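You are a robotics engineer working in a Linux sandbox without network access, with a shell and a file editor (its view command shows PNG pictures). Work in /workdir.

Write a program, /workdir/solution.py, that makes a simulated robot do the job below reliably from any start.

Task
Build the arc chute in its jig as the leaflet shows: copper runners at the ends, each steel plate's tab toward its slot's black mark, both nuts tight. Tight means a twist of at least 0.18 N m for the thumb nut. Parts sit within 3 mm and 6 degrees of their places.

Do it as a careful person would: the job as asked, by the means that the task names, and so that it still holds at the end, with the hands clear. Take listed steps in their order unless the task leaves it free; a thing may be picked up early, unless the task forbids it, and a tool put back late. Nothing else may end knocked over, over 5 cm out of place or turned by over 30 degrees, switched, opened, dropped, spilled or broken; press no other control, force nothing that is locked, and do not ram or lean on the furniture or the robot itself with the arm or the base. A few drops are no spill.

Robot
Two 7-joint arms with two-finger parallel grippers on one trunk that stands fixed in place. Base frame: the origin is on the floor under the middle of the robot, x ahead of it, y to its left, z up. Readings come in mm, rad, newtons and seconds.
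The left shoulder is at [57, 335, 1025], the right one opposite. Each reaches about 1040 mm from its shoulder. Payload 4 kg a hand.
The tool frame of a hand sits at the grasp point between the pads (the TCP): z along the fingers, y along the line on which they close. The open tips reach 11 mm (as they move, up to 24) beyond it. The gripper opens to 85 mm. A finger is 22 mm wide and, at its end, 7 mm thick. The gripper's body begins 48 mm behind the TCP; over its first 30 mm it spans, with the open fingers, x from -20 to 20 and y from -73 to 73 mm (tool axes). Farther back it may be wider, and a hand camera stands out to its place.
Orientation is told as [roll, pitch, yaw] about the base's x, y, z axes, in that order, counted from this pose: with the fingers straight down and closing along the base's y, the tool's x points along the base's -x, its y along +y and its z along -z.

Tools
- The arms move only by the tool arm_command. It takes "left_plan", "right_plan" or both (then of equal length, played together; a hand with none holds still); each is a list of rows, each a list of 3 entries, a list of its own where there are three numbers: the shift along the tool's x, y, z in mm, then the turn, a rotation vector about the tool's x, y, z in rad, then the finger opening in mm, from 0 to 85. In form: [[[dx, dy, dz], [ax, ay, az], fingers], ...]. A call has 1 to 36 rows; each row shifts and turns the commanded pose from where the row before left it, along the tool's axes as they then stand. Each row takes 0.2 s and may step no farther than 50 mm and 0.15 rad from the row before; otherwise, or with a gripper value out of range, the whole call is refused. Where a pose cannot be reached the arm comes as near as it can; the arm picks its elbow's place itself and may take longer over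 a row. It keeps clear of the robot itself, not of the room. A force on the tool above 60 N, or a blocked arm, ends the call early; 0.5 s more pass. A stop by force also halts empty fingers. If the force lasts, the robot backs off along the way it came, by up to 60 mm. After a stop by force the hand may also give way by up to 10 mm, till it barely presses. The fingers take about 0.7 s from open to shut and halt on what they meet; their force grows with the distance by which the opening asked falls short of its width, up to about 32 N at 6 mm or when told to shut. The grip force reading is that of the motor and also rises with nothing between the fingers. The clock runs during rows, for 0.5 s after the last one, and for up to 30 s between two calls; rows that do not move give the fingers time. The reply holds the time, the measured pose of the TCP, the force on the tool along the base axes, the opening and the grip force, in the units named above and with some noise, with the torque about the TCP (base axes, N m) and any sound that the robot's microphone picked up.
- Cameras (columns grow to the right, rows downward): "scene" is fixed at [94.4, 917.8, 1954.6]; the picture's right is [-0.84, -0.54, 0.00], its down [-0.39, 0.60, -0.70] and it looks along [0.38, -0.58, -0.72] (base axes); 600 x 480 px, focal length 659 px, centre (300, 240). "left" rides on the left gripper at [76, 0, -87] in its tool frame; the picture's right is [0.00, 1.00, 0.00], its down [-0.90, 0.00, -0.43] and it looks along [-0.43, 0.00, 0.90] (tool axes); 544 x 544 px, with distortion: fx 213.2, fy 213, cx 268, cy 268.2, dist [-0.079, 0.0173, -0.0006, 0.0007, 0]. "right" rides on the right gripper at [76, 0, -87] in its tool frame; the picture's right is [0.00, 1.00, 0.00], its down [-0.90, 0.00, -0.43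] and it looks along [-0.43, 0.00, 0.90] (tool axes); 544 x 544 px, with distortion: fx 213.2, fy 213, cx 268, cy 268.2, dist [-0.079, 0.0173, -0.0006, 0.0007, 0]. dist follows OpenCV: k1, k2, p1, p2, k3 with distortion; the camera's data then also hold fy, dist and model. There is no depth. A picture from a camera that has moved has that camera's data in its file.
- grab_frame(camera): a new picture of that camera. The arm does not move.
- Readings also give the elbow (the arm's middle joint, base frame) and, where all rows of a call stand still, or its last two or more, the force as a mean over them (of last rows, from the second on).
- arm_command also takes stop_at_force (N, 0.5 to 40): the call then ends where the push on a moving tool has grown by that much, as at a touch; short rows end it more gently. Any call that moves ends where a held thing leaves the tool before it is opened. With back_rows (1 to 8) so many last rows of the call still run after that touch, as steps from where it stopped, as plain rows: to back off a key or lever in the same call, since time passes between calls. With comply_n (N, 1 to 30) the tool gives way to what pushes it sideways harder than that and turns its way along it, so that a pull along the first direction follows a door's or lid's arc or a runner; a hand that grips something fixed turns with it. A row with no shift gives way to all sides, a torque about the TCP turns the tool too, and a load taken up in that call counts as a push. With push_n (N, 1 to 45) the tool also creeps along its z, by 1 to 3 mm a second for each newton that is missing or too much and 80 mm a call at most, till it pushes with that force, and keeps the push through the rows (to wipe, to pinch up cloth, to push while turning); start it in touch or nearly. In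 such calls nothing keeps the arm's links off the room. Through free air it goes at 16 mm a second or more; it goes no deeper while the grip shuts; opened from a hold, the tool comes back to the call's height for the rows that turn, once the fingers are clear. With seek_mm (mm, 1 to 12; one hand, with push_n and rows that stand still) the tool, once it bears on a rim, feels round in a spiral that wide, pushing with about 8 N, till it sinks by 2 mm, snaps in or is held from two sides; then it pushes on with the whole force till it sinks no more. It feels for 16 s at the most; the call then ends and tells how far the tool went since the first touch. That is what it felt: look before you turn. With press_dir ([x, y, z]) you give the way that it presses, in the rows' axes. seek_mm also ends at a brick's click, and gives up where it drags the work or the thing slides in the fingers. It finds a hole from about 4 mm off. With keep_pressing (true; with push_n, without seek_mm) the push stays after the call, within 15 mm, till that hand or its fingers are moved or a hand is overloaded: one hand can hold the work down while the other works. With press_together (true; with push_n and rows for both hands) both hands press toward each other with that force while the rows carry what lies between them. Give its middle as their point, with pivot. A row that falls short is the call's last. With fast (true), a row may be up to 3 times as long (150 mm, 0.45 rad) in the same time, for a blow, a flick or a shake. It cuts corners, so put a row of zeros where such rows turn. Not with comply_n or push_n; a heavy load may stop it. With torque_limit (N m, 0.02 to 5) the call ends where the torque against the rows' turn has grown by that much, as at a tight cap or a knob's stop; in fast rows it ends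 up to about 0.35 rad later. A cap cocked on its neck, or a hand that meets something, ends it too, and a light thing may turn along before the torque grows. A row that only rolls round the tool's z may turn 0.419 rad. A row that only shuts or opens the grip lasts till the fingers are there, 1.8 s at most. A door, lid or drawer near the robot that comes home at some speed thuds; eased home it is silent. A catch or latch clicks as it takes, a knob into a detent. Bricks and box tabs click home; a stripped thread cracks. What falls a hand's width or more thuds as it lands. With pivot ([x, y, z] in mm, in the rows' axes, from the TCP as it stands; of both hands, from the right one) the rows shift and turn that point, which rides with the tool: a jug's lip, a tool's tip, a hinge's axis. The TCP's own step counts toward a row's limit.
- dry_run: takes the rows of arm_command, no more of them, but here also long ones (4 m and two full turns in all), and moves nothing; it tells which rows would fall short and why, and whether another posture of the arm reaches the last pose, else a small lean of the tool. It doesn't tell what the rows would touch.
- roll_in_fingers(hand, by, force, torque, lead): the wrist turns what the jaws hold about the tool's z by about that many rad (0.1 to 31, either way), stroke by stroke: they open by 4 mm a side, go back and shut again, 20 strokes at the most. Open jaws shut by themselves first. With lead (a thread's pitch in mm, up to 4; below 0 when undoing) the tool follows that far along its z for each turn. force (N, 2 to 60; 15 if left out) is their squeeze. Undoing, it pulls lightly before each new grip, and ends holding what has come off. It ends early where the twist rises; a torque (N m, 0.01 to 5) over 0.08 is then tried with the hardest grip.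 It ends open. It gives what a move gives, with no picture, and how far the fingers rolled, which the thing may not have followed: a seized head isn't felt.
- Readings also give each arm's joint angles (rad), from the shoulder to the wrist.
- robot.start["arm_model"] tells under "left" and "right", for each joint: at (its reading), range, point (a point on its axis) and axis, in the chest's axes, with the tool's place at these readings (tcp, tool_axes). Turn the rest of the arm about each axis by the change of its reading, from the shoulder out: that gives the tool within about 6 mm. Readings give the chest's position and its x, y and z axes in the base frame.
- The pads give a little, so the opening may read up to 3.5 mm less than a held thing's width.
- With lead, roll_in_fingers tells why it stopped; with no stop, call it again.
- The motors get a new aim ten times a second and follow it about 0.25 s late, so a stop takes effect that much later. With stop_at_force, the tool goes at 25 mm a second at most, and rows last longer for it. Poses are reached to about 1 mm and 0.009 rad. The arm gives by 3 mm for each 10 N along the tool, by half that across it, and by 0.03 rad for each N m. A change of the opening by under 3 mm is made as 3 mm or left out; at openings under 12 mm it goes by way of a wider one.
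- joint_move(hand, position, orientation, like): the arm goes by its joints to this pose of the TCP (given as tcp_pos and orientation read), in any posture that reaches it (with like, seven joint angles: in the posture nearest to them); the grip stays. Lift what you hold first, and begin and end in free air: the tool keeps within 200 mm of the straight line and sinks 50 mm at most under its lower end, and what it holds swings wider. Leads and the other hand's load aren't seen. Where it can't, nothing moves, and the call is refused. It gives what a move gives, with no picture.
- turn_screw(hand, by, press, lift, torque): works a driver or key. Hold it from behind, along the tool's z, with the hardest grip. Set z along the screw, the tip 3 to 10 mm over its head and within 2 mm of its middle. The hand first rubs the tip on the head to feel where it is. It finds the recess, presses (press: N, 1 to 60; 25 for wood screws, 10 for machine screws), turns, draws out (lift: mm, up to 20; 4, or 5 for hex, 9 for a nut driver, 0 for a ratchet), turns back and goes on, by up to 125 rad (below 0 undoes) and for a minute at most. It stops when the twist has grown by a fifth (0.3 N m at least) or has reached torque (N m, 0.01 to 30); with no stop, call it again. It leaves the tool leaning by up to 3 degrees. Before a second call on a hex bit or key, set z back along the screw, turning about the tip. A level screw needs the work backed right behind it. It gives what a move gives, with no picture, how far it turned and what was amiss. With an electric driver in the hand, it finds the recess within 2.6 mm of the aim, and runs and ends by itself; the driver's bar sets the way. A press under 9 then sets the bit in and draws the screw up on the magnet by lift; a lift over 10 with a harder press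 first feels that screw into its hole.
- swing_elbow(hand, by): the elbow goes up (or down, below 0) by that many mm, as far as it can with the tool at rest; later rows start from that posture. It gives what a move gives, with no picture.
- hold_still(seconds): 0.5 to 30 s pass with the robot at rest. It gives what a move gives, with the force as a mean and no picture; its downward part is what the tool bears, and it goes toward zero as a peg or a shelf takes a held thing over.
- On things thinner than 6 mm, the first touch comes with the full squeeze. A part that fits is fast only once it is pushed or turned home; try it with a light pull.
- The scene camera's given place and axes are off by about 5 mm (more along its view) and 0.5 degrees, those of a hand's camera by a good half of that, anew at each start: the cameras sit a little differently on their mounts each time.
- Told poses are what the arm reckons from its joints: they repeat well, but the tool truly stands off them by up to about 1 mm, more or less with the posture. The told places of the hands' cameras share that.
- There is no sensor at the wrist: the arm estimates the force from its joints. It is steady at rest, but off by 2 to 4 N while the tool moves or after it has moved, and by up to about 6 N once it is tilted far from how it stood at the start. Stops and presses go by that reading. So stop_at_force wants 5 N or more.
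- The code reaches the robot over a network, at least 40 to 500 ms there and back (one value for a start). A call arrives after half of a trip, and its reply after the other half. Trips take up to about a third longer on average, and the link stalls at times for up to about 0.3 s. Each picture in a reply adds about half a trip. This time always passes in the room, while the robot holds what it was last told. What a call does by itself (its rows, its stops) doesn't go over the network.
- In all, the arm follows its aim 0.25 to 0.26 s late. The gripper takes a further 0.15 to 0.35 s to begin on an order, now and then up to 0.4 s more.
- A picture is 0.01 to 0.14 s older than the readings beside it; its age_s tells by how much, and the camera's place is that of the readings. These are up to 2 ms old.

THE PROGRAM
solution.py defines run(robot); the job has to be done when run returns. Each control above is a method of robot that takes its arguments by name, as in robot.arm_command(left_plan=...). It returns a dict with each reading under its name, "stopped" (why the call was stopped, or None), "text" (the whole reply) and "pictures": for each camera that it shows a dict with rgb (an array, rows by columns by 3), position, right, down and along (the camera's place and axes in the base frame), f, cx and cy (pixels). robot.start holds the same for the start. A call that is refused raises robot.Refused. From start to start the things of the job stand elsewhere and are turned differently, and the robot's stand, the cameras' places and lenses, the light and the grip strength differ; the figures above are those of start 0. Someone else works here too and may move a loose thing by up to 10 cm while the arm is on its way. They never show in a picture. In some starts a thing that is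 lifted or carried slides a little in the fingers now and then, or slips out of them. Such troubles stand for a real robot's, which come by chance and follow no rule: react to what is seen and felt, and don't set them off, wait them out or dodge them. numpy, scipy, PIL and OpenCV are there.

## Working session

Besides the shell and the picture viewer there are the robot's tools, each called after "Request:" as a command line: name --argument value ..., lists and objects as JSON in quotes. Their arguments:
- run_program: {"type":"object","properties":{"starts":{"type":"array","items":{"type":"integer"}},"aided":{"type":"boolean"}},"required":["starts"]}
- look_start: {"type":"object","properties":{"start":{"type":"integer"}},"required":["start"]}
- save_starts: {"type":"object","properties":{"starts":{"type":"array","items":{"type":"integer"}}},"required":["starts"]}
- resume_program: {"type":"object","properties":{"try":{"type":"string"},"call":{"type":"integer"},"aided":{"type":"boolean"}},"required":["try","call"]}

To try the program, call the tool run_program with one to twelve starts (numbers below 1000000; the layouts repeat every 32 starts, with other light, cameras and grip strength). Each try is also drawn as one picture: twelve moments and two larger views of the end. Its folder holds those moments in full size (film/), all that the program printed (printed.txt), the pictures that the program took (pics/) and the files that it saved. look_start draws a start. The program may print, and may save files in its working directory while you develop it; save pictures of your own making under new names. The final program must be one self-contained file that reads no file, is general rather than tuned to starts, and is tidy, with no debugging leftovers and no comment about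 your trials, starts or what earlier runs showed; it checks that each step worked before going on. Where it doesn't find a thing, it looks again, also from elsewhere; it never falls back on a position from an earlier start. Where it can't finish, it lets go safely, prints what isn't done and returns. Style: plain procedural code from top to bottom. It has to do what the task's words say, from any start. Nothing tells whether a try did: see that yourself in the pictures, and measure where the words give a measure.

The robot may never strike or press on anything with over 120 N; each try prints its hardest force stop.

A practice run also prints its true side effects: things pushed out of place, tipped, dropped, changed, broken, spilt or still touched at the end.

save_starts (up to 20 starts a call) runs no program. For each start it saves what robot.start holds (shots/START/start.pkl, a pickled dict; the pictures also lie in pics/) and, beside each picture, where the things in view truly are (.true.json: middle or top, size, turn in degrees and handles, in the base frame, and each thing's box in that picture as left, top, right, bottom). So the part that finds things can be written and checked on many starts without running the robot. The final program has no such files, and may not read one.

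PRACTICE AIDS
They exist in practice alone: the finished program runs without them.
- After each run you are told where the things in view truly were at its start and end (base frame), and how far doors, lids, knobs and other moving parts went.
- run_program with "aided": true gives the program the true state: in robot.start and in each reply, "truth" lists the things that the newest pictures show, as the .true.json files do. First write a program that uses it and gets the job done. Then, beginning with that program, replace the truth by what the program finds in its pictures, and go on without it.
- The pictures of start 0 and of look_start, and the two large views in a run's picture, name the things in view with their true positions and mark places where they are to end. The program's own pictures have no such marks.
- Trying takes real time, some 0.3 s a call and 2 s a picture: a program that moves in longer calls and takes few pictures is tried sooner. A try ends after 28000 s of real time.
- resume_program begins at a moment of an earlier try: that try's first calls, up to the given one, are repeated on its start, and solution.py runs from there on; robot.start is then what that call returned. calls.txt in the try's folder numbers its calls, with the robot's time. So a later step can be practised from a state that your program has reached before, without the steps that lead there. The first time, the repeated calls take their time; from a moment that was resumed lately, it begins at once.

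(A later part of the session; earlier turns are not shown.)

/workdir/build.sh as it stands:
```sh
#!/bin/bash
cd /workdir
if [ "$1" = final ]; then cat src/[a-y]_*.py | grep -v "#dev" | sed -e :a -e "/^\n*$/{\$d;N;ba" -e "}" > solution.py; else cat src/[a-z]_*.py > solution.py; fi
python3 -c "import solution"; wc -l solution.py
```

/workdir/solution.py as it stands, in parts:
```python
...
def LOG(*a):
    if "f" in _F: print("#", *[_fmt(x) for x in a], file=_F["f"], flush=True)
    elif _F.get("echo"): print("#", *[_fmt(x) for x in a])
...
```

```bash
cd /workdir; cat src/g_lost.py src/h_recover.py src/y_run.py
```

```text
# ---------------------------------------------------------------- finding a fallen plate

PLATE_MIDDLE = np.array([0, 0, 39.0])
# How a fallen plate may rest: the mean and the spread of its roll and of its turn in its own plane.
RESTS = ((90, 4, 0, 180), (90, 30, 0, 180), (0, 5, 90, 8), (0, 3, 0, 3), (0, 25, 0, 180))


def shine(view, tab, bright):
    """A picture with two more layers: where lit steel shows (copper for a runner), and where no bright box does."""
    rgb = view["rgb"]
    if tab:
        metal = (1.8 * rgb.min(axis=2) - 0.8 * rgb.max(axis=2) - 65) / 60
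    else:
        metal = (rgb[..., 0] - 1.5 * abs(rgb[..., 1:] - rgb[..., :1] * [0.6, 0.36]).sum(axis=2) - 40) / 90
    free = np.ones(metal.shape, np.uint8)
    for frame, size in bright:
        spots = np.array(list(itertools.product(np.linspace(-0.5, 0.5, 7), repeat=3))) + [0, 0, 0.5]
        spots = placed(inv(eye(view)) @ frame, spots * size)
        spots = spots[spots[:, 2] > 0.4 * norm(spots, axis=1)]
        if len(spots) > 2:
            cv2.fillConvexPoly(free, cv2.convexHull(np.rint(pixels(view, spots)).astype(np.int32)), 0)
    return dict(view, rgb=np.dstack([rgb, np.clip(metal, 0, 1), cv2.erode(free, np.ones((5, 5)))]))


def metal_at(views, points):
    """The share of the views in which these points look like lit metal."""
    shown, counted = 0, 0.5
    for view in views:
        local = placed(inv(eye(view)), points)
        metal, free = np.moveaxis(sampled(view["rgb"][..., 3:], pixels(view, local)), -1, 0)
        free = free * in_sight(view, local)
        shown, counted = shown + metal * free, counted + free
    return shown / counted


def likeness(turns, middles, tab, metal, views):
    """How well plates at these poses match: a face that looks up is bright, or else the upper rims are."""
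    rim, directions, _ = outline([plate_outline(tab)], step=7.0)
    axes = turns.as_matrix().transpose(0, 2, 1)
    points, outward = (rim - PLATE_MIDDLE) @ axes + middles[:, None], np.cross(directions, (0, -1, 0)) @ axes
    lying = abs(axes[:, None, 1, 2:]) > 0.55
    inner = metal(points - 3 * outward * lying)
    outer = sum(metal(points + np.where(lying, 3.5 * outward, side * axes[:, None, 1])) for side in (4, -4)) / 2
    notch = (abs(rim[:, 0]) < 12.5) & (rim[:, 2] < 36)
    weight = np.where(lying[..., 0], 1, np.clip((outward[..., 2] - 0.55) / 0.3, 0, 1) * ~notch)
    score = (weight * (inner - outer)).sum(axis=1) / (weight.sum(axis=1) + 1.5)
    edges, counted = np.zeros(points.shape[:2]), 0
    for view in views:
        step = colour_at(view, points + 1.2 * outward) - colour_at(view, points - 1.2 * outward)
        seen = in_sight(view, placed(inv(eye(view)), points))
        edges, counted = edges + seen * np.tanh(norm(step[..., :3], axis=2) / 40), counted + seen
    lowest = points[..., 2].min(axis=1) - BENCH
    return score + (edges / np.maximum(counted, 3)).mean(axis=1) - 0.002 * lowest + 0.05 * np.minimum(lowest, 0)


def climb(turns, middles, judge, steps, dice):
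    """Improves these poses by random trials; each step gives the trials' size and how many poses go on."""
    for step, keep in steps:
        origin, trial = np.divmod(np.arange(len(middles) * 40), 40)
        scale = (step * dice.random(len(origin)) * (trial > 0))[:, None]
        turns = Rotation.from_rotvec(dice.normal(size=(len(origin), 3)) * scale / 25) * turns[origin]
        middles = middles[origin] + dice.normal(size=(len(origin), 3)) * scale
        scores = judge(turns, middles).reshape(-1, 40)
        best = (np.arange(len(scores)) * 40 + scores.argmax(axis=1))[np.argsort(-scores.max(axis=1))[:keep]]
        turns, middles = turns[best], middles[best]
    return turns, middles, scores.max()


def guesses(rest, rim, seeds, dice, count=40000):
    """Turns and middles of plates that rest in this way and have a point of their rim on one of the seeds."""
    roll, roll_spread, spin, spin_spread = rest
    angles = dice.normal([0, roll, spin], [360, roll_spread, spin_spread], (count, 3))
    turns = Rotation.from_euler("ZXY", angles * dice.choice([1, -1], (count, 1)), degrees=True)
    spots = rim @ turns.as_matrix().transpose(0, 2, 1)
    upper = np.argmax(dice.random(spots.shape[:2]) + spots[..., 2] / 30 * (roll == 0), axis=1)
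    middles = dice.choice(seeds, count) - spots[np.arange(count), upper]
    middles[::2, 2] = BENCH + 2 - spots[::2, :, 2].min(axis=1)
    return turns, middles


def dropped_back(home, rim):
    """Turns and middles of a plate that has dropped back into its slot, upright or tipped in its own plane."""
    skew, spin, x = np.mgrid[-4:5:4, -102:103:6, -60:61:3].reshape(3, -1)
    turns = Rotation.from_euler("ZY", np.column_stack([heading(home) + skew, spin]), degrees=True)
    lowest = (turns.as_matrix()[:, 2] @ rim.T).min(axis=1)
    return turns, placed(home, np.column_stack([x, x * np.radians(skew), -2 - lowest]))


def locate_plate(views, tab, near, home):
    """The pose of a loose plate round a place or in the rack slot that it came from, and how well it matches."""
    bright = [(plate @ pose(z=61), (46, 7, 2)) for plate, _ in plates]
    bright += [(plate @ pose(13 * kind, 0, 62), (16, 7, 17)) for plate, kind in plates]
    bright += boxes_of("jig", things["jig"][0])[:3]
    bright += [box for frame in things["leaflet"] for box in boxes_of("leaflet", frame)]
    bright += [(frame, SIZE["hood"]) for frame in things["hood"] if not tab]
    views, dice = [shine(view, tab, bright) for view in views], np.random.default_rng(0)
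    corner = np.array([max(near[0] - 190, 500), near[1] - 180, BENCH])
    cells = corner + 2 * np.moveaxis(np.indices((200, 180, 55)), 0, -1)
    volume = np.stack([metal_at(views, layer) for layer in cells])
    seeds = cells[volume >= min(0.6, volume.max())]
    volume = np.pad(volume, 1)

    def coarse(points):
        index = np.clip(np.rint((points - corner) / 2).astype(int) + 1, 0, np.array(volume.shape) - 1)
        return volume[index[..., 0], index[..., 1], index[..., 2]]

    def rough(turns, middles):
        return likeness(turns, middles, tab, coarse, [])

    def exact(turns, middles):
        return likeness(turns, middles, tab, lambda points: metal_at(views, points), views)

    def best_of(turns, middles, judge, keep):
        best = np.argsort(-judge(turns, middles))[:keep]
        return turns[best], middles[best]

    def polished(turns, middles, credit=0.0):
        turns, middles, score = climb(turns, middles, exact, [(2, 20), (2, 12), (2, 8), (2, 5)] + [(1.2, 3)] * 8, dice)
        return score + credit, pose(*middles[0], *turns[0].as_euler("ZYX", degrees=True)) @ pose(*-PLATE_MIDDLE)

    rim = outline([plate_outline(tab)], step=8.0)[0] - PLATE_MIDDLE
    found = [polished(*best_of(*dropped_back(home, rim), exact, 50), credit=0.15)]
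    for rest in RESTS:
        turns, middles = best_of(*guesses(rest, rim, seeds, dice), rough, 150)
        turns, middles, _ = climb(turns, middles, rough, [(6, 150), (5, 100), (4, 60), (3, 40), (2, 20)], dice)
        found.append(polished(turns, middles))
    LOG("located", [score for score, _ in found])  #dev
    score, plate = max(found, key=lambda entry: entry[0])
    plate = raised(plate, -abs(plate[2, 1]))
    middle = placed(plate, PLATE_MIDDLE)
    if abs(plate[2, 1]) > 0.993 and middle[2] < BENCH + 4.5:
        plate = pose(*middle[:2], BENCH + 1, heading(plate), 0, 90 * np.sign(plate[2, 1])) @ pose(*-PLATE_MIDDLE)
    return plate @ pose(yaw=180 * (tab == 0 and plate[0, 0] < 0)), score


# ---------------------------------------------------------------- picking up a fallen plate

# From where a hand looks at a place: how far ahead of it and aside, and the fingers' lean.
STANDPOINTS = ((-20, 140, 25), (30, 60, 30), (30, -30, 30), (-20, -140, 25), (-150, -70, 25), (-160, 40, 25))
# Where a fallen plate is sought in turn: at which x (None: where it was lost), and how far to the side of that place.
SWEEP = ((None, 0), (620, 0), (None, 0), (620, 0), (740, 0),
         (620, -220), (620, 220), (740, -220), (740, 220), (660, -440), (660, 440))


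def search_plate(robot, tab, near, home):
    """Looks at a place from several sides for a fallen plate. Returns the likeliest pose and its score."""
    hand = "left" if near[1] > 0 else "right"
    x, y = np.clip(near[0], 600, 760), np.clip(near[1], -520, 520)
    park(robot, OTHER[hand])
    views = []
    for ahead, aside, lean in STANDPOINTS:
        spot = leaning(x + ahead, y + aside * SIDE[hand], CARRY + 25, 0, lean)
        travel(robot, hand, drawn_in(hand, spot), lane=800, width=85, rest=1)
        views.append(look(robot, hand))
    park(robot, hand, *LOOKOUTS[0])
    plate, score = locate_plate(views, tab, (x, y), home)
    LOG("found", plate @ pose(*PLATE_MIDDLE), score)  #dev
    return plate, score


def plate_grips(plate, tab):
    """Ways to pinch a loose plate: cost, tool pose at the tips, the plate's axis and point between them, its span."""
    edges = [(0, (0, 0, z), 44) for z in (28, 18, 10, 40, 52)] + [(2, (-18.5, 0, 31), 62)]
    faces = [(1, (x * side, 0, z), 2) for x, z in ((13, 53), (0, 52), (14, 36), (17, 10)) for side in (1, -1)]
    for (axis, middle, span), sense, swing in itertools.product(edges + faces, (1, -1), range(-56, 57, 8)):
        closing = sense * plate[:3, axis]
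        if abs(closing[2]) > 0.75:
            continue
        down = closing * closing[2] - [0, 0, 1]
        along = Rotation.from_rotvec(closing * swing, degrees=True).apply(down / norm(down))
        frame = np.eye(4)
        frame[:3] = np.column_stack([np.cross(closing, along), closing, along, placed(plate, middle)])
        cost = 40 + 0.2 * abs(swing) + 0.2 * norm(middle - PLATE_MIDDLE)
        if axis == 1:
            if placed(inv(frame) @ plate, plate_outline(tab))[:, 2].min() > -32:
                yield cost, frame @ pose(z=10), axis, middle, span
            continue
        slant = np.arccos(min(abs(along @ plate[:3, 1]), 1))
        # Slanted fingers meet the plate with one edge of their tips only.
        lead = 11 * (slant > 0.1)
        frame = frame @ pose(-lead * np.sign((frame[:3, 0] @ plate[:3, 1]) * (along @ plate[:3, 1])))
        middle = placed(inv(plate), frame[:3, 3]) * [1, 0, 1]
        direct = axis == 0 and middle[2] < 30 and slant < 0.45
        for overlap, extra in ((7, 0), (3.5, 4), (1, 8)):
            if slant < (0.9 if overlap > 1 else 0.5):
                depth = (overlap - (11 - lead) * np.sin(slant)) / np.cos(slant)
                yield cost - 35 * direct + extra + 20 * slant, frame @ pose(z=depth), axis, middle, span


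def plan_pickup(plate, tab, margin):
    """The best of these ways that a hand can reach with this margin to all else; None if there is none."""
    best, least, boxes = None, np.inf, obstacles()
    for cost, tips, axis, middle, span in sorted(plate_grips(plate, tab), key=lambda way: way[0]):
        for hand, gap in itertools.product(SIDE, (7, 3.5)):
            width = min(span + 2 * gap, 85)
            hold = tips @ pose(z=-tip_reach(width))
            total = cost + (7 - gap) + norm(stretch(hand, hold)) / 100
            back = hold @ pose(z=-45)
            way = [hold @ pose(z=-2.5), back, raised(hold, 30), raised(hold, LOW), raised(back, 40), raised(back, 90)]
            if total > least or not all(reachable(hand, frame) for frame in (hold, way[3], way[5])):
                continue
            outside = hand_points(width)
            floor = placed(way[0], outside)[:, 2] - BENCH + np.where(outside[:, 2] > 0, 5, -3)
            room = floor.min()
            for frame in way:
                room = min(room, clearance(placed(frame, outside), boxes)) if room > margin else room
            total += 6 * max(5 - room, 0)
            if room > margin and total < least:
                least, best = total, (hand, hold, width, axis, middle, span)
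    LOG("pickup", least, best)  #dev
    return best


def hand_over(robot, hand, held, tab):
    """Passes a plate, held by its edges, to the other hand. Returns that hand and the plate's pose in it, or None."""
    other, side = OTHER[hand], SIDE[hand]
    meeting = [pose(610, housing[hand][1, 3], BENCH + LOW, 0, 0, 45 * side) @ pose(yaw=yaw) for yaw in (0, 180)]
    plate = min(meeting, key=lambda frame: (frame @ inv(held))[2, 2])
    travel(robot, hand, plate @ inv(held), CARRY - 30, 620)
    plate = plate @ pose(yaw=180 * (tab == 0 and plate[0, 0] < 0))
    hold = plate @ pinch(pose(), tab, 180 * (plate[0, 0] < 0), 30)
    travel(robot, other, hold @ pose(z=-60), width=30)
    move(robot, other, hold, step=5, stop_at_force=12)
    if norm(tool(other)[:3, 3] - hold[:3, 3]) < 3:
        grip(robot, other, 0)
    holding[other] = opening[other] == 0 and 0.9 < reading[other + "_width"] < 4
    if not holding[other]:
        reach_for(robot, other, hold @ pose(z=-60), width=30)
        park(robot, other)
        return None
    held = squared(inv(tool(other)) @ plate, 1, (0, 0, 65))
    grip(robot, hand, 62)
    reach_for(robot, hand, aim[hand] @ pose(z=-70))
    park(robot, hand, *LOOKOUTS[0])
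    reach_for(robot, other, pose(*plate[:2, 3], BENCH + LOW, 180 * (plate[0, 0] < 0)) @ inv(held))
    watch(robot, hand)
    return other, held


def lay_flat(robot, hand, held, tab, by_faces):
    """Lays the held plate on the barest place near the hand."""
    azimuth = np.clip(attitude(hand, aim[hand])[0] * SIDE[hand], -135, 90) * SIDE[hand]
    hold = leaning(0, 0, 0, azimuth, 0) @ pose(roll=20 * by_faces)
    corners = placed(hold @ held, plate_outline(tab))
    lowest = min(corners[:, 2].min(), placed(hold, hand_points(round(reading[hand + "_width"])))[:, 2].min())
    hold = pose(*barest_place(hand) - [*corners[:, :2].mean(axis=0), lowest]) @ hold
    travel(robot, hand, raised(hold, 15), hold[2, 3] + LOW + 25, 650)
    move(robot, hand, raised(hold, 1), step=3, stop_at_force=6)
    grip(robot, hand, min(reading[hand + "_width"] + 25, 85))
    reach_for(robot, hand, raised(aim[hand], 70), step=15)


def make_room(robot, place):
    """Moves the loose part that crowds this place most to another; tells whether there was one."""
    parts = [(norm(np.maximum(abs(placed(inv(frame), place)[:2]) - np.array(SIZE[kind][:2]) / 2, 0)), kind, frame)
             for kind in (*SEAT, "nut") for frame in things[kind]]
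    for gap, kind, frame in sorted(parts, key=lambda part: part[0]):
        grasped = gap < 70 and grasp(robot, kind, frame, 0, False)
        if grasped:
            hand, held, _ = grasped
            lay_down(robot, hand, kind, held, 0, place)
            return True
    return False


def pick_up(robot, plate, tab, plan):
    """Pinches a fallen plate and passes it on as hand_over does, or else lays it flat for a better grip."""
    hand, hold, width, axis, middle, span = plan
    park(robot, OTHER[hand])
    travel(robot, hand, hold @ pose(z=-45), width=width)
    if move(robot, hand, hold @ pose(z=-8), step=5, stop_at_force=12):
        move(robot, hand, hold @ pose(z=3), step=1.5, stop_at_force=8)
    LOG("touched", inv(hold) @ tool(hand))  #dev
    # A hard squeeze would push the plate's edges out from between the very tips.
    seize(robot, hand, max(span - 4, 0))
    check_hold()
    held = squared(inv(tool(hand)) @ plate, axis, middle)
    reach_for(robot, hand, raised(aim[hand], 30), raised(aim[hand], LOW), step=10)
    fit_to_pass = axis == 0 and middle[2] < 30 and abs(held[0, 2]) > 0.9 and abs(reading[hand + "_width"] - span) < 2.5
    passed = fit_to_pass and hand_over(robot, hand, held, tab)
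    if passed:
        return passed
    lay_flat(robot, hand, held, tab, axis == 1)
    raise Lost(hand)


def recover_plate(robot, tab, near, home):
    """Finds a fallen plate, round a place or farther off, and takes it up. Returns the hand and its pose in that."""
    misses = 0
    for _ in range(20):
        x, aside = SWEEP[misses % len(SWEEP)]
        spot = np.array([x or near[0], near[1] + aside, BENCH])
        survey(robot, LOOSE)
        plate, score = search_plate(robot, tab, spot, home)
        misses += 1
        if score < (0.9 if misses <= len(SWEEP) else 0.8):
            if misses > 1 and not aside:
                make_room(robot, spot)
            continue
        place = placed(plate, PLATE_MIDDLE)
        if plate[2, 2] > 0.98 and abs(plate[0, 0]) > 0.95 and clearance(place[None], obstacles()) > 12:
            hand = "left" if place[1] > 0 else "right"
            watch(robot, OTHER[hand])
            return hand, take_plate(robot, hand, plate, tab)
        plan, stubborn = plan_pickup(plate, tab, 4), sum(norm(place - earlier) < 12 for earlier in pinched) > 1
        freed = (stubborn or not plan) and make_room(robot, place)
        if not freed:
            plan = plan or plan_pickup(plate, tab, 1)
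            freed = (stubborn or not plan) and rake(robot, placed(plate, outline([plate_outline(tab)], step=7.0)[0]))
        if freed:
            near, misses = place, 0
            pinched.clear()
        elif plan:
            pinched.append(place)
            return pick_up(robot, plate, tab, plan)
    raise Unfinished("a plate that had slipped from the fingers could not be found or got at")


def fit_plate(robot, hand, plate, place, mark):
    """Brings a plate from its rack into a slot, and picks it up again if it slips."""
    tab, near = abs(mark), None
    for _ in range(14):
        try:
            if near is None:
                watch(robot, OTHER[hand])
                held = take_plate(robot, hand, plate, tab)
            else:
                hand, held = recover_plate(robot, tab, near, plate)
            if held[0, 0] * mark < 0:
                held = turn_plate(robot, hand, held)
            insert_plate(robot, hand, held, place, mark)
        except Lost as lost:
            hand = lost.args[0]
            LOG("LOST", tool(hand))  #dev
        near = tool(hand)[:3, 3]
        at_slot = norm(near[:2] - seat_of(hand, place, mark)[:2, 3]) < 45
        for free in SIDE:
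            if holding[free]:
                grip(robot, free, 6 if reading[free + "_width"] < 4 else 85)
        reach_for(robot, hand, raised(aim[hand], 32), step=15)
        if at_slot and seated(robot, hand, place, mark):
            plates.append((seat_of(hand, place, mark), tab))
            return
    raise Unfinished("a plate kept slipping from the fingers")


def fit_plates(robot, marks):
    """Puts in the runners, then the plates whose marks face the robot, then the others."""
    for mark, hands in ((0, ("right", "left")), (-1, ("left", "right")), (1, ("right", "left"))):
        places = [place for place, found in zip(SLOTS, marks) if found == mark]
        for hand in hands:
            side, middle = SIDE[hand], housing[hand][1, 3]
            stock = [plate for plate, tab in plates if tab == abs(mark) and side * (plate[1, 3] - middle) > 130]
            for plate in sorted(stock, key=lambda plate: side * plate[1, 3])[:len(places)]:
                place = max(places, key=lambda place: side * place)
                places.remove(place)
                plates[:] = [entry for entry in plates if entry[0] is not plate]
                fit_plate(robot, hand, plate, place, mark)
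        if places:
            raise Unfinished("there are too few plates in the racks")


# ---------------------------------------------------------------- the job

def study(robot, hand, wide):
    """Calibrates a hand's camera on the jig. Returns the slots' marks, the rack on that side and its plates."""
    side, jig, close = SIDE[hand], things["jig"][0], []
    for spot, width in (((-35, 0, 165, 0, 35), 85), ((-10, 20 * side, 165, -90 * side, 35), 85),
                        ((-25, 170 * side, 155, -90 * side, 57), 30)):
        travel(robot, hand, jig @ leaning(*spot), width=width, rest=1)
        close.append(look(robot, hand))
    housing[hand] = calibrate(close + [wide], jig)
    rough = max(things["rack"], key=lambda frame: side * frame[1, 3])
    for aside in (150, 130, 170):
        travel(robot, hand, rough @ leaning(-30, aside * side, 165, 0, 30), width=85, rest=1)
        view = look(robot, hand)
        rack = refine(view, rack_edges(side), rough)
        stock = [] if rack is None else read_rack(view, rack)
        LOG("stock", hand, rack, housing[hand], [tab for _, tab in stock])  #dev
        if sorted(tab for _, tab in stock) == [0] + [1] * 6:
            return read_marks(close[1], housing[hand]), rack, stock
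    raise Unfinished(f"the plates in the {hand} rack could not be made out")


def prepare(robot):
    """Finds the jig, the racks and their plates, and returns the slots' marks."""
    trouble = Unfinished("the jig and its racks were not found")
    for attempt in range(len(LOOKOUTS)):
        survey(robot, ("jig", "rack", *LOOSE), attempt)
        if not things["jig"] or len(things["rack"]) < 2:
            continue
        try:
            marks, racks, stocks = zip(*(study(robot, hand, wide) for hand, wide in zip(SIDE, surveyed)))
        except Unfinished as unclear:
            trouble = unclear
            continue
        if marks[0] == marks[1]:
            things.update(rack=list(racks), jig=[housing["left"]])
            plates[:] = stocks[0] + stocks[1]
            return marks[0]
    raise trouble


def withdraw(robot):
    """Lays down what a hand may still hold, and takes both hands clear."""
    for hand in SIDE:
        try:
            if holding[hand] and reading[hand + "_width"] > opening[hand] + 0.9:
                put_down(robot, hand)
            holding[hand] = False
            park(robot, hand)
        except (Unfinished, Lost, robot.Refused):
            print(f"The {hand} hand could not be taken clear.")


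def run(robot):
    reading.update(robot.start)
    for hand in SIDE:
        aim[hand], opening[hand], holding[hand] = tool(hand), 85, False
    steps = ["runners and plates", *SEAT, "nuts"]
    try:
        for hand in SIDE:
            unwind(robot, hand, *LOOKOUTS[0])
        fit_plates(robot, prepare(robot))
        for kind in SEAT:
            steps.pop(0)
            stack(robot, kind)
        steps.pop(0)
        for side in SIDE.values():
            start_nut(robot, STUD * side)
        loose = [hand for hand in SIDE if not fasten(robot, hand)]
        if loose:
            raise Unfinished(f"the {' and the '.join(loose)} nut could not be made tight")
        print("The arc chute is built and both nuts are tight.")
    except (Unfinished, Lost, robot.Refused) as trouble:
        print(f"Stopped because {trouble}. Not done: {', '.join(steps)}.")
        LOG("UNFINISHED", trouble)  #dev
    withdraw(robot)
```

```bash
cd /workdir; ./build.sh final; grep -c "LOG\|_F\b\|#dev" solution.py; awk 'length>120' solution.py | wc -l; diff -q solution.py v/final_v9.py; python3 -m pyflakes solution.py 2>&1 | head
```

```text
1559 solution.py
0
0
python3.13: No module named pyflakes
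```

Request:
run_program --starts '[1023,1024,1025,1026,1027,1028,1029,1030,1031,1032,1033,1034]'

```text
start 1023: the program ran to its end; ended at 1495 s after 599 calls; force stops 0; side effects: none; picture: runs/061_start1023/film.png
truly, at the start (base frame, mm): arc runner middle [750.0, 295.0, 784.0], turned -90.0 degrees; splitter plate middle [750.0, 273.0, 784.0], turned -90.0 degrees; splitter plate middle [750.0, 251.0, 784.0], turned -90.0 degrees; splitter plate middle [750.0, 231.0, 784.0], turned -90.0 degrees; splitter plate middle [750.0, 209.0, 784.0], turned -90.0 degrees; splitter plate middle [750.0, 187.0, 784.0], turned -90.0 degrees; splitter plate middle [750.0, 165.0, 784.0], turned -90.0 degrees; splitter plate middle [750.0, -263.0, 784.0], turned -90.0 degrees; splitter plate middle [750.0, -285.0, 784.0], turned -90.0 degrees; splitter plate middle [750.0, -307.0, 784.0], turned -90.0 degrees; splitter plate middle [750.0, -331.0, 784.0], turned -90.0 degrees; splitter plate middle [750.0, -351.0, 784.0], turned -90.0 degrees; splitter plate middle [750.0, -375.0, 784.0], turned -90.0 degrees; arc runner middle [750.0, -395.0, 784.0], turned -90.0 degrees; chute hood middle [616.0, 242.0, 759.0], turned 48.0 degrees; flame filter middle [619.0, -286.0, 744.0], turned -133.0 degrees
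truly, at the end (base frame, mm): chute hood middle [725.0, -51.0, 812.0], turned -90.0 degrees; flame filter middle [725.0, -50.0, 836.0], turned -90.0 degrees; vent grille middle [725.0, -51.0, 846.0], turned -90.0 degrees; thumb nut middle [725.0, 33.0, 860.0], turned -7.0 degrees; thumb nut middle [725.0, -133.0, 860.0], turned 175.0 degrees
The arc chute is built and both nuts are tight.

start 1024: the program ran to its end; ended at 1459 s after 576 calls; force stops 0; side effects: none; picture: runs/061_start1024/film.png
truly, at the start (base frame, mm): arc runner middle [750.0, 345.0, 784.0], turned -90.0 degrees; splitter plate middle [750.0, 323.0, 784.0], turned -90.0 degrees; splitter plate middle [750.0, 301.0, 784.0], turned -90.0 degrees; splitter plate middle [750.0, 281.0, 784.0], turned -90.0 degrees; splitter plate middle [750.0, 259.0, 784.0], turned -90.0 degrees; splitter plate middle [750.0, 237.0, 784.0], turned -90.0 degrees; splitter plate middle [750.0, 215.0, 784.0], turned -90.0 degrees; splitter plate middle [750.0, -213.0, 784.0], turned -90.0 degrees; splitter plate middle [750.0, -235.0, 784.0], turned -90.0 degrees; splitter plate middle [750.0, -257.0, 784.0], turned -90.0 degrees; splitter plate middle [750.0, -281.0, 784.0], turned -90.0 degrees; splitter plate middle [750.0, -301.0, 784.0], turned -90.0 degrees; splitter plate middle [750.0, -325.0, 784.0], turned -90.0 degrees; arc runner middle [750.0, -345.0, 784.0], turned -90.0 degrees; chute hood middle [603.0, 284.0, 759.0], turned 106.0 degrees; flame filter middle [842.0, -453.0, 744.0], turned -131.0 degrees
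truly, at the end (base frame, mm): chute hood middle [725.0, -1.0, 812.0], turned 90.0 degrees; flame filter middle [725.0, 0.0, 836.0], turned -90.0 degrees; vent grille middle [726.0, -1.0, 846.0], turned -90.0 degrees; thumb nut middle [725.0, 83.0, 860.0], turned -32.0 degrees; thumb nut middle [725.0, -83.0, 860.0], turned -11.0 degrees
The arc chute is built and both nuts are tight.

start 1025: the program ran to its end; ended at 2668 s after 1093 calls; force stops 0; side effects: none; picture: runs/061_start1025/film.png
truly, at the start (base frame, mm): arc runner middle [750.0, 395.0, 784.0], turned -90.0 degrees; splitter plate middle [750.0, 373.0, 784.0], turned -90.0 degrees; splitter plate middle [750.0, 351.0, 784.0], turned -90.0 degrees; splitter plate middle [750.0, 331.0, 784.0], turned -90.0 degrees; splitter plate middle [750.0, 309.0, 784.0], turned -90.0 degrees; splitter plate middle [750.0, 287.0, 784.0], turned -90.0 degrees; splitter plate middle [750.0, 265.0, 784.0], turned -90.0 degrees; splitter plate middle [750.0, -163.0, 784.0], turned -90.0 degrees; splitter plate middle [750.0, -185.0, 784.0], turned -90.0 degrees; splitter plate middle [750.0, -207.0, 784.0], turned -90.0 degrees; splitter plate middle [750.0, -231.0, 784.0], turned -90.0 degrees; splitter plate middle [750.0, -251.0, 784.0], turned -90.0 degrees; splitter plate middle [750.0, -275.0, 784.0], turned -90.0 degrees; arc runner middle [750.0, -295.0, 784.0], turned -90.0 degrees; chute hood middle [603.0, 260.0, 759.0], turned 65.0 degrees; flame filter middle [624.0, -269.0, 744.0], turned -90.0 degrees
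truly, at the end (base frame, mm): chute hood middle [724.0, 50.0, 812.0], turned -90.0 degrees; flame filter middle [725.0, 49.0, 836.0], turned -90.0 degrees; vent grille middle [724.0, 50.0, 846.0], turned 90.0 degrees; thumb nut middle [725.0, 132.0, 860.0], turned -43.0 degrees; thumb nut middle [725.0, -34.0, 860.0], turned 115.0 degrees
The arc chute is built and both nuts are tight.

start 1026: the program ran to its end; ended at 1382 s after 571 calls; force stops 0; side effects: none; picture: runs/061_start1026/film.png
truly, at the start (base frame, mm): arc runner middle [750.0, 345.0, 784.0], turned -90.0 degrees; splitter plate middle [750.0, 323.0, 784.0], turned -90.0 degrees; splitter plate middle [750.0, 301.0, 784.0], turned -90.0 degrees; splitter plate middle [750.0, 281.0, 784.0], turned -90.0 degrees; splitter plate middle [750.0, 259.0, 784.0], turned -90.0 degrees; splitter plate middle [750.0, 237.0, 784.0], turned -90.0 degrees; splitter plate middle [750.0, 215.0, 784.0], turned -90.0 degrees; splitter plate middle [750.0, -213.0, 784.0], turned -90.0 degrees; splitter plate middle [750.0, -235.0, 784.0], turned -90.0 degrees; splitter plate middle [750.0, -257.0, 784.0], turned -90.0 degrees; splitter plate middle [750.0, -281.0, 784.0], turned -90.0 degrees; splitter plate middle [750.0, -301.0, 784.0], turned -90.0 degrees; splitter plate middle [750.0, -325.0, 784.0], turned -90.0 degrees; arc runner middle [750.0, -345.0, 784.0], turned -90.0 degrees; chute hood middle [670.0, 531.0, 759.0], turned 157.0 degrees; flame filter middle [608.0, -117.0, 744.0], turned -112.0 degrees
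truly, at the end (base frame, mm): chute hood middle [725.0, 0.0, 812.0], turned 90.0 degrees; flame filter middle [725.0, -1.0, 836.0], turned -90.0 degrees; vent grille middle [725.0, -1.0, 846.0], turned 90.0 degrees; thumb nut middle [725.0, 82.0, 860.0], turned -51.0 degrees; thumb nut middle [725.0, -84.0, 860.0], turned 71.0 degrees
The arc chute is built and both nuts are tight.

start 1027: the program ran to its end; ended at 2052 s after 802 calls; force stops 0; side effects: none; picture: runs/061_start1027/film.png
truly, at the start (base frame, mm): arc runner middle [750.0, 345.0, 784.0], turned -90.0 degrees; splitter plate middle [750.0, 323.0, 784.0], turned -90.0 degrees; splitter plate middle [750.0, 301.0, 784.0], turned -90.0 degrees; splitter plate middle [750.0, 281.0, 784.0], turned -90.0 degrees; splitter plate middle [750.0, 259.0, 784.0], turned -90.0 degrees; splitter plate middle [750.0, 237.0, 784.0], turned -90.0 degrees; splitter plate middle [750.0, 215.0, 784.0], turned -90.0 degrees; splitter plate middle [750.0, -213.0, 784.0], turned -90.0 degrees; splitter plate middle [750.0, -235.0, 784.0], turned -90.0 degrees; splitter plate middle [750.0, -257.0, 784.0], turned -90.0 degrees; splitter plate middle [750.0, -281.0, 784.0], turned -90.0 degrees; splitter plate middle [750.0, -301.0, 784.0], turned -90.0 degrees; splitter plate middle [750.0, -325.0, 784.0], turned -90.0 degrees; arc runner middle [750.0, -345.0, 784.0], turned -90.0 degrees; chute hood middle [595.0, 368.0, 759.0], turned 155.0 degrees; flame filter middle [648.0, -235.0, 744.0], turned -87.0 degrees
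truly, at the end (base frame, mm): chute hood middle [724.0, -1.0, 812.0], turned 90.0 degrees; flame filter middle [725.0, 0.0, 836.0], turned -90.0 degrees; vent grille middle [725.0, 0.0, 846.0], turned -90.0 degrees; thumb nut middle [725.0, 83.0, 860.0], turned -14.0 degrees; thumb nut middle [725.0, -83.0, 860.0], turned 132.0 degrees
The arc chute is built and both nuts are tight.

start 1028: the program ran to its end; ended at 1672 s after 582 calls; force stops 0; side effects: none; picture: runs/061_start1028/film.png
truly, at the start (base frame, mm): arc runner middle [750.0, 345.0, 784.0], turned -90.0 degrees; splitter plate middle [750.0, 323.0, 784.0], turned -90.0 degrees; splitter plate middle [750.0, 301.0, 784.0], turned -90.0 degrees; splitter plate middle [750.0, 281.0, 784.0], turned -90.0 degrees; splitter plate middle [750.0, 259.0, 784.0], turned -90.0 degrees; splitter plate middle [750.0, 237.0, 784.0], turned -90.0 degrees; splitter plate middle [750.0, 215.0, 784.0], turned -90.0 degrees; splitter plate middle [750.0, -213.0, 784.0], turned -90.0 degrees; splitter plate middle [750.0, -235.0, 784.0], turned -90.0 degrees; splitter plate middle [750.0, -257.0, 784.0], turned -90.0 degrees; splitter plate middle [750.0, -281.0, 784.0], turned -90.0 degrees; splitter plate middle [750.0, -301.0, 784.0], turned -90.0 degrees; splitter plate middle [750.0, -325.0, 784.0], turned -90.0 degrees; arc runner middle [750.0, -345.0, 784.0], turned -90.0 degrees; chute hood middle [571.0, 265.0, 759.0], turned -119.0 degrees; flame filter middle [604.0, -262.0, 744.0], turned -13.0 degrees
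truly, at the end (base frame, mm): chute hood middle [725.0, -1.0, 812.0], turned 90.0 degrees; flame filter middle [725.0, 0.0, 836.0], turned 90.0 degrees; vent grille middle [725.0, 0.0, 846.0], turned -90.0 degrees; thumb nut middle [725.0, 83.0, 860.0], turned 100.0 degrees; thumb nut middle [725.0, -83.0, 860.0], turned 140.0 degrees
The arc chute is built and both nuts are tight.

start 1029: the program ran to its end; ended at 261 s after 128 calls; force stops 0; side effects: none; picture: runs/061_start1029/film.png
truly, at the start (base frame, mm): arc runner middle [750.0, 345.0, 784.0], turned -90.0 degrees; splitter plate middle [750.0, 323.0, 784.0], turned -90.0 degrees; splitter plate middle [750.0, 301.0, 784.0], turned -90.0 degrees; splitter plate middle [750.0, 281.0, 784.0], turned -90.0 degrees; splitter plate middle [750.0, 259.0, 784.0], turned -90.0 degrees; splitter plate middle [750.0, 237.0, 784.0], turned -90.0 degrees; splitter plate middle [750.0, 215.0, 784.0], turned -90.0 degrees; splitter plate middle [750.0, -213.0, 784.0], turned -90.0 degrees; splitter plate middle [750.0, -235.0, 784.0], turned -90.0 degrees; splitter plate middle [750.0, -257.0, 784.0], turned -90.0 degrees; splitter plate middle [750.0, -281.0, 784.0], turned -90.0 degrees; splitter plate middle [750.0, -301.0, 784.0], turned -90.0 degrees; splitter plate middle [750.0, -325.0, 784.0], turned -90.0 degrees; arc runner middle [750.0, -345.0, 784.0], turned -90.0 degrees; chute hood middle [593.0, 238.0, 759.0], turned 32.0 degrees; flame filter middle [551.0, -320.0, 744.0], turned -77.0 degrees
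truly, at the end (base frame, mm): arc runner middle [750.0, 345.0, 784.0], turned -90.0 degrees; splitter plate middle [750.0, 323.0, 784.0], turned -90.0 degrees; splitter plate middle [750.0, 301.0, 784.0], turned -90.0 degrees; splitter plate middle [750.0, 281.0, 784.0], turned -90.0 degrees; splitter plate middle [750.0, 259.0, 784.0], turned -90.0 degrees; splitter plate middle [750.0, 237.0, 784.0], turned -90.0 degrees; splitter plate middle [750.0, 215.0, 784.0], turned -90.0 degrees; splitter plate middle [750.0, -213.0, 784.0], turned -90.0 degrees; splitter plate middle [750.0, -235.0, 784.0], turned -90.0 degrees; splitter plate middle [750.0, -257.0, 784.0], turned -90.0 degrees; splitter plate middle [750.0, -281.0, 784.0], turned -90.0 degrees; splitter plate middle [750.0, -301.0, 784.0], turned -90.0 degrees; splitter plate middle [750.0, -325.0, 784.0], turned -90.0 degrees; arc runner middle [749.0, -344.0, 784.0], turned -90.0 degrees; chute hood middle [593.0, 238.0, 759.0], turned 32.0 degrees; flame filter middle [580.0, 380.0, 744.0], turned 60.0 degrees
Stopped because the left arm could not be brought back to its best posture. Not done: runners and plates, hood, filter, grille, nuts.
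The left hand could not be taken clear.

start 1030: the program ran to its end; ended at 1717 s after 645 calls; force stops 0; side effects: none; picture: runs/061_start1030/film.png
truly, at the start (base frame, mm): arc runner middle [750.0, 295.0, 784.0], turned -90.0 degrees; splitter plate middle [750.0, 273.0, 784.0], turned -90.0 degrees; splitter plate middle [750.0, 251.0, 784.0], turned -90.0 degrees; splitter plate middle [750.0, 231.0, 784.0], turned -90.0 degrees; splitter plate middle [750.0, 209.0, 784.0], turned -90.0 degrees; splitter plate middle [750.0, 187.0, 784.0], turned -90.0 degrees; splitter plate middle [750.0, 165.0, 784.0], turned -90.0 degrees; splitter plate middle [750.0, -263.0, 784.0], turned -90.0 degrees; splitter plate middle [750.0, -285.0, 784.0], turned -90.0 degrees; splitter plate middle [750.0, -307.0, 784.0], turned -90.0 degrees; splitter plate middle [750.0, -331.0, 784.0], turned -90.0 degrees; splitter plate middle [750.0, -351.0, 784.0], turned -90.0 degrees; splitter plate middle [750.0, -375.0, 784.0], turned -90.0 degrees; arc runner middle [750.0, -395.0, 784.0], turned -90.0 degrees; chute hood middle [553.0, 195.0, 759.0], turned 114.0 degrees; flame filter middle [643.0, -352.0, 744.0], turned 97.0 degrees
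truly, at the end (base frame, mm): chute hood middle [726.0, -50.0, 812.0], turned 90.0 degrees; flame filter middle [726.0, -51.0, 836.0], turned -90.0 degrees; vent grille middle [726.0, -51.0, 846.0], turned 90.0 degrees; thumb nut middle [725.0, 33.0, 860.0], turned 115.0 degrees; thumb nut middle [725.0, -133.0, 860.0], turned 27.0 degrees
The arc chute is built and both nuts are tight.

start 1031: the program ran to its end; ended at 1464 s after 578 calls; force stops 0; side effects: none; picture: runs/061_start1031/film.png
truly, at the start (base frame, mm): arc runner middle [750.0, 345.0, 784.0], turned -90.0 degrees; splitter plate middle [750.0, 323.0, 784.0], turned -90.0 degrees; splitter plate middle [750.0, 301.0, 784.0], turned -90.0 degrees; splitter plate middle [750.0, 281.0, 784.0], turned -90.0 degrees; splitter plate middle [750.0, 259.0, 784.0], turned -90.0 degrees; splitter plate middle [750.0, 237.0, 784.0], turned -90.0 degrees; splitter plate middle [750.0, 215.0, 784.0], turned -90.0 degrees; splitter plate middle [750.0, -213.0, 784.0], turned -90.0 degrees; splitter plate middle [750.0, -235.0, 784.0], turned -90.0 degrees; splitter plate middle [750.0, -257.0, 784.0], turned -90.0 degrees; splitter plate middle [750.0, -281.0, 784.0], turned -90.0 degrees; splitter plate middle [750.0, -301.0, 784.0], turned -90.0 degrees; splitter plate middle [750.0, -325.0, 784.0], turned -90.0 degrees; arc runner middle [750.0, -345.0, 784.0], turned -90.0 degrees; chute hood middle [608.0, 276.0, 759.0], turned 49.0 degrees; flame filter middle [604.0, -320.0, 744.0], turned 131.0 degrees
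truly, at the end (base frame, mm): chute hood middle [724.0, 0.0, 812.0], turned -90.0 degrees; flame filter middle [725.0, 0.0, 836.0], turned -90.0 degrees; vent grille middle [725.0, 0.0, 846.0], turned -90.0 degrees; thumb nut middle [725.0, 83.0, 860.0], turned -27.0 degrees; thumb nut middle [725.0, -83.0, 860.0], turned 94.0 degrees
The arc chute is built and both nuts are tight.

start 1032: the program ran to its end; ended at 1432 s after 580 calls; force stops 0; side effects: none; picture: runs/061_start1032/film.png
truly, at the start (base frame, mm): arc runner middle [750.0, 345.0, 784.0], turned -90.0 degrees; splitter plate middle [750.0, 323.0, 784.0], turned -90.0 degrees; splitter plate middle [750.0, 301.0, 784.0], turned -90.0 degrees; splitter plate middle [750.0, 281.0, 784.0], turned -90.0 degrees; splitter plate middle [750.0, 259.0, 784.0], turned -90.0 degrees; splitter plate middle [750.0, 237.0, 784.0], turned -90.0 degrees; splitter plate middle [750.0, 215.0, 784.0], turned -90.0 degrees; splitter plate middle [750.0, -213.0, 784.0], turned -90.0 degrees; splitter plate middle [750.0, -235.0, 784.0], turned -90.0 degrees; splitter plate middle [750.0, -257.0, 784.0], turned -90.0 degrees; splitter plate middle [750.0, -281.0, 784.0], turned -90.0 degrees; splitter plate middle [750.0, -301.0, 784.0], turned -90.0 degrees; splitter plate middle [750.0, -325.0, 784.0], turned -90.0 degrees; arc runner middle [750.0, -345.0, 784.0], turned -90.0 degrees; chute hood middle [651.0, 320.0, 759.0], turned -72.0 degrees; flame filter middle [608.0, -430.0, 744.0], turned -52.0 degrees
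truly, at the end (base frame, mm): chute hood middle [725.0, -1.0, 812.0], turned -90.0 degrees; flame filter middle [725.0, 0.0, 836.0], turned 90.0 degrees; vent grille middle [724.0, 0.0, 846.0], turned 90.0 degrees; thumb nut middle [725.0, 83.0, 860.0], turned -25.0 degrees; thumb nut middle [725.0, -83.0, 860.0], turned -132.0 degrees
The arc chute is built and both nuts are tight.

start 1033: the program ran to its end; ended at 1437 s after 607 calls; force stops 0; side effects: none; picture: runs/061_start1033/film.png
truly, at the start (base frame, mm): arc runner middle [750.0, 345.0, 784.0], turned -90.0 degrees; splitter plate middle [750.0, 301.0, 784.0], turned -90.0 degrees; splitter plate middle [750.0, 281.0, 784.0], turned -90.0 degrees; splitter plate middle [750.0, 259.0, 784.0], turned -90.0 degrees; splitter plate middle [750.0, 237.0, 784.0], turned -90.0 degrees; splitter plate middle [750.0, 215.0, 784.0], turned -90.0 degrees; splitter plate middle [750.0, -213.0, 784.0], turned -90.0 degrees; splitter plate middle [750.0, -235.0, 784.0], turned -90.0 degrees; splitter plate middle [750.0, -257.0, 784.0], turned -90.0 degrees; splitter plate middle [750.0, -281.0, 784.0], turned -90.0 degrees; splitter plate middle [750.0, -301.0, 784.0], turned -90.0 degrees; splitter plate middle [750.0, -325.0, 784.0], turned -90.0 degrees; arc runner middle [750.0, -345.0, 784.0], turned -90.0 degrees; chute hood middle [602.0, 214.0, 759.0], turned -94.0 degrees; flame filter middle [551.0, -287.0, 744.0], turned 64.0 degrees; vent grille middle [605.0, -43.0, 746.0], turned -113.0 degrees
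truly, at the end (base frame, mm): chute hood middle [725.0, -1.0, 812.0], turned -90.0 degrees; flame filter middle [725.0, 0.0, 836.0], turned 90.0 degrees; vent grille middle [725.0, 0.0, 846.0], turned -90.0 degrees; thumb nut middle [725.0, 83.0, 860.0], turned -56.0 degrees; thumb nut middle [725.0, -83.0, 860.0], turned 79.0 degrees
The arc chute is built and both nuts are tight.

start 1034: the program ran to its end; ended at 1743 s after 696 calls; force stops 0; side effects: none; picture: runs/061_start1034/film.png
truly, at the start (base frame, mm): arc runner middle [750.0, 395.0, 784.0], turned -90.0 degrees; splitter plate middle [750.0, 373.0, 784.0], turned -90.0 degrees; splitter plate middle [750.0, 351.0, 784.0], turned -90.0 degrees; splitter plate middle [750.0, 331.0, 784.0], turned -90.0 degrees; splitter plate middle [750.0, 309.0, 784.0], turned -90.0 degrees; splitter plate middle [750.0, 287.0, 784.0], turned -90.0 degrees; splitter plate middle [750.0, 265.0, 784.0], turned -90.0 degrees; splitter plate middle [750.0, -163.0, 784.0], turned -90.0 degrees; splitter plate middle [750.0, -185.0, 784.0], turned -90.0 degrees; splitter plate middle [750.0, -207.0, 784.0], turned -90.0 degrees; splitter plate middle [750.0, -231.0, 784.0], turned -90.0 degrees; splitter plate middle [750.0, -251.0, 784.0], turned -90.0 degrees; splitter plate middle [750.0, -275.0, 784.0], turned -90.0 degrees; arc runner middle [750.0, -295.0, 784.0], turned -90.0 degrees; chute hood middle [599.0, 283.0, 759.0], turned -51.0 degrees; flame filter middle [529.0, -216.0, 744.0], turned 101.0 degrees
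truly, at the end (base frame, mm): chute hood middle [725.0, 49.0, 812.0], turned -90.0 degrees; flame filter middle [726.0, 50.0, 836.0], turned 90.0 degrees; vent grille middle [724.0, 49.0, 846.0], turned -90.0 degrees; thumb nut middle [725.0, 133.0, 860.0], turned 112.0 degrees; thumb nut middle [725.0, -33.0, 860.0], turned 59.0 degrees
The arc chute is built and both nuts are tight.
```

```bash
cd /workdir; ls runs/061_start1029; cut -c1-260 runs/061_start1029/calls.txt | tail -50
```

```text
calls.txt
film
film.png
pics
printed.txt
solution.py
71 165.7 s grab_frame
72 169.0 s arm_command
73 179.9 s arm_command
74 184.2 s arm_command
75 184.3 s grab_frame
76 186.4 s arm_command
77 188.9 s arm_command
78 191.0 s arm_command
79 191.1 s grab_frame
80 192.7 s arm_command
81 198.8 s arm_command
82 199.8 s arm_command
83 202.3 s arm_command
84 203.5 s arm_command
85 204.7 s arm_command
86 206.9 s arm_command
87 208.0 s arm_command
88 208.9 s arm_command
89 210.3 s arm_command
90 211.1 s arm_command
91 212.0 s swing_elbow
92 213.4 s arm_command
93 214.2 s arm_command
94 215.2 s swing_elbow
95 216.5 s arm_command
96 217.4 s arm_command
97 218.3 s swing_elbow
98 219.7 s arm_command
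99 220.5 s arm_command
100 221.4 s swing_elbow
101 226.2 s arm_command
102 227.3 s arm_command
103 228.1 s arm_command
104 231.5 s arm_command
105 232.4 s arm_command
106 233.3 s swing_elbow
107 234.7 s arm_command
108 235.5 s arm_command
109 236.4 s swing_elbow
110 237.9 s arm_command
111 238.8 s arm_command
112 239.7 s swing_elbow
113 242.2 s arm_command
114 243.1 s arm_command
115 244.4 s swing_elbow
116 252.7 s arm_command
117 253.5 s arm_command
118 254.6 s arm_command
119 255.4 s arm_command
120 260.5 s joint_move
```

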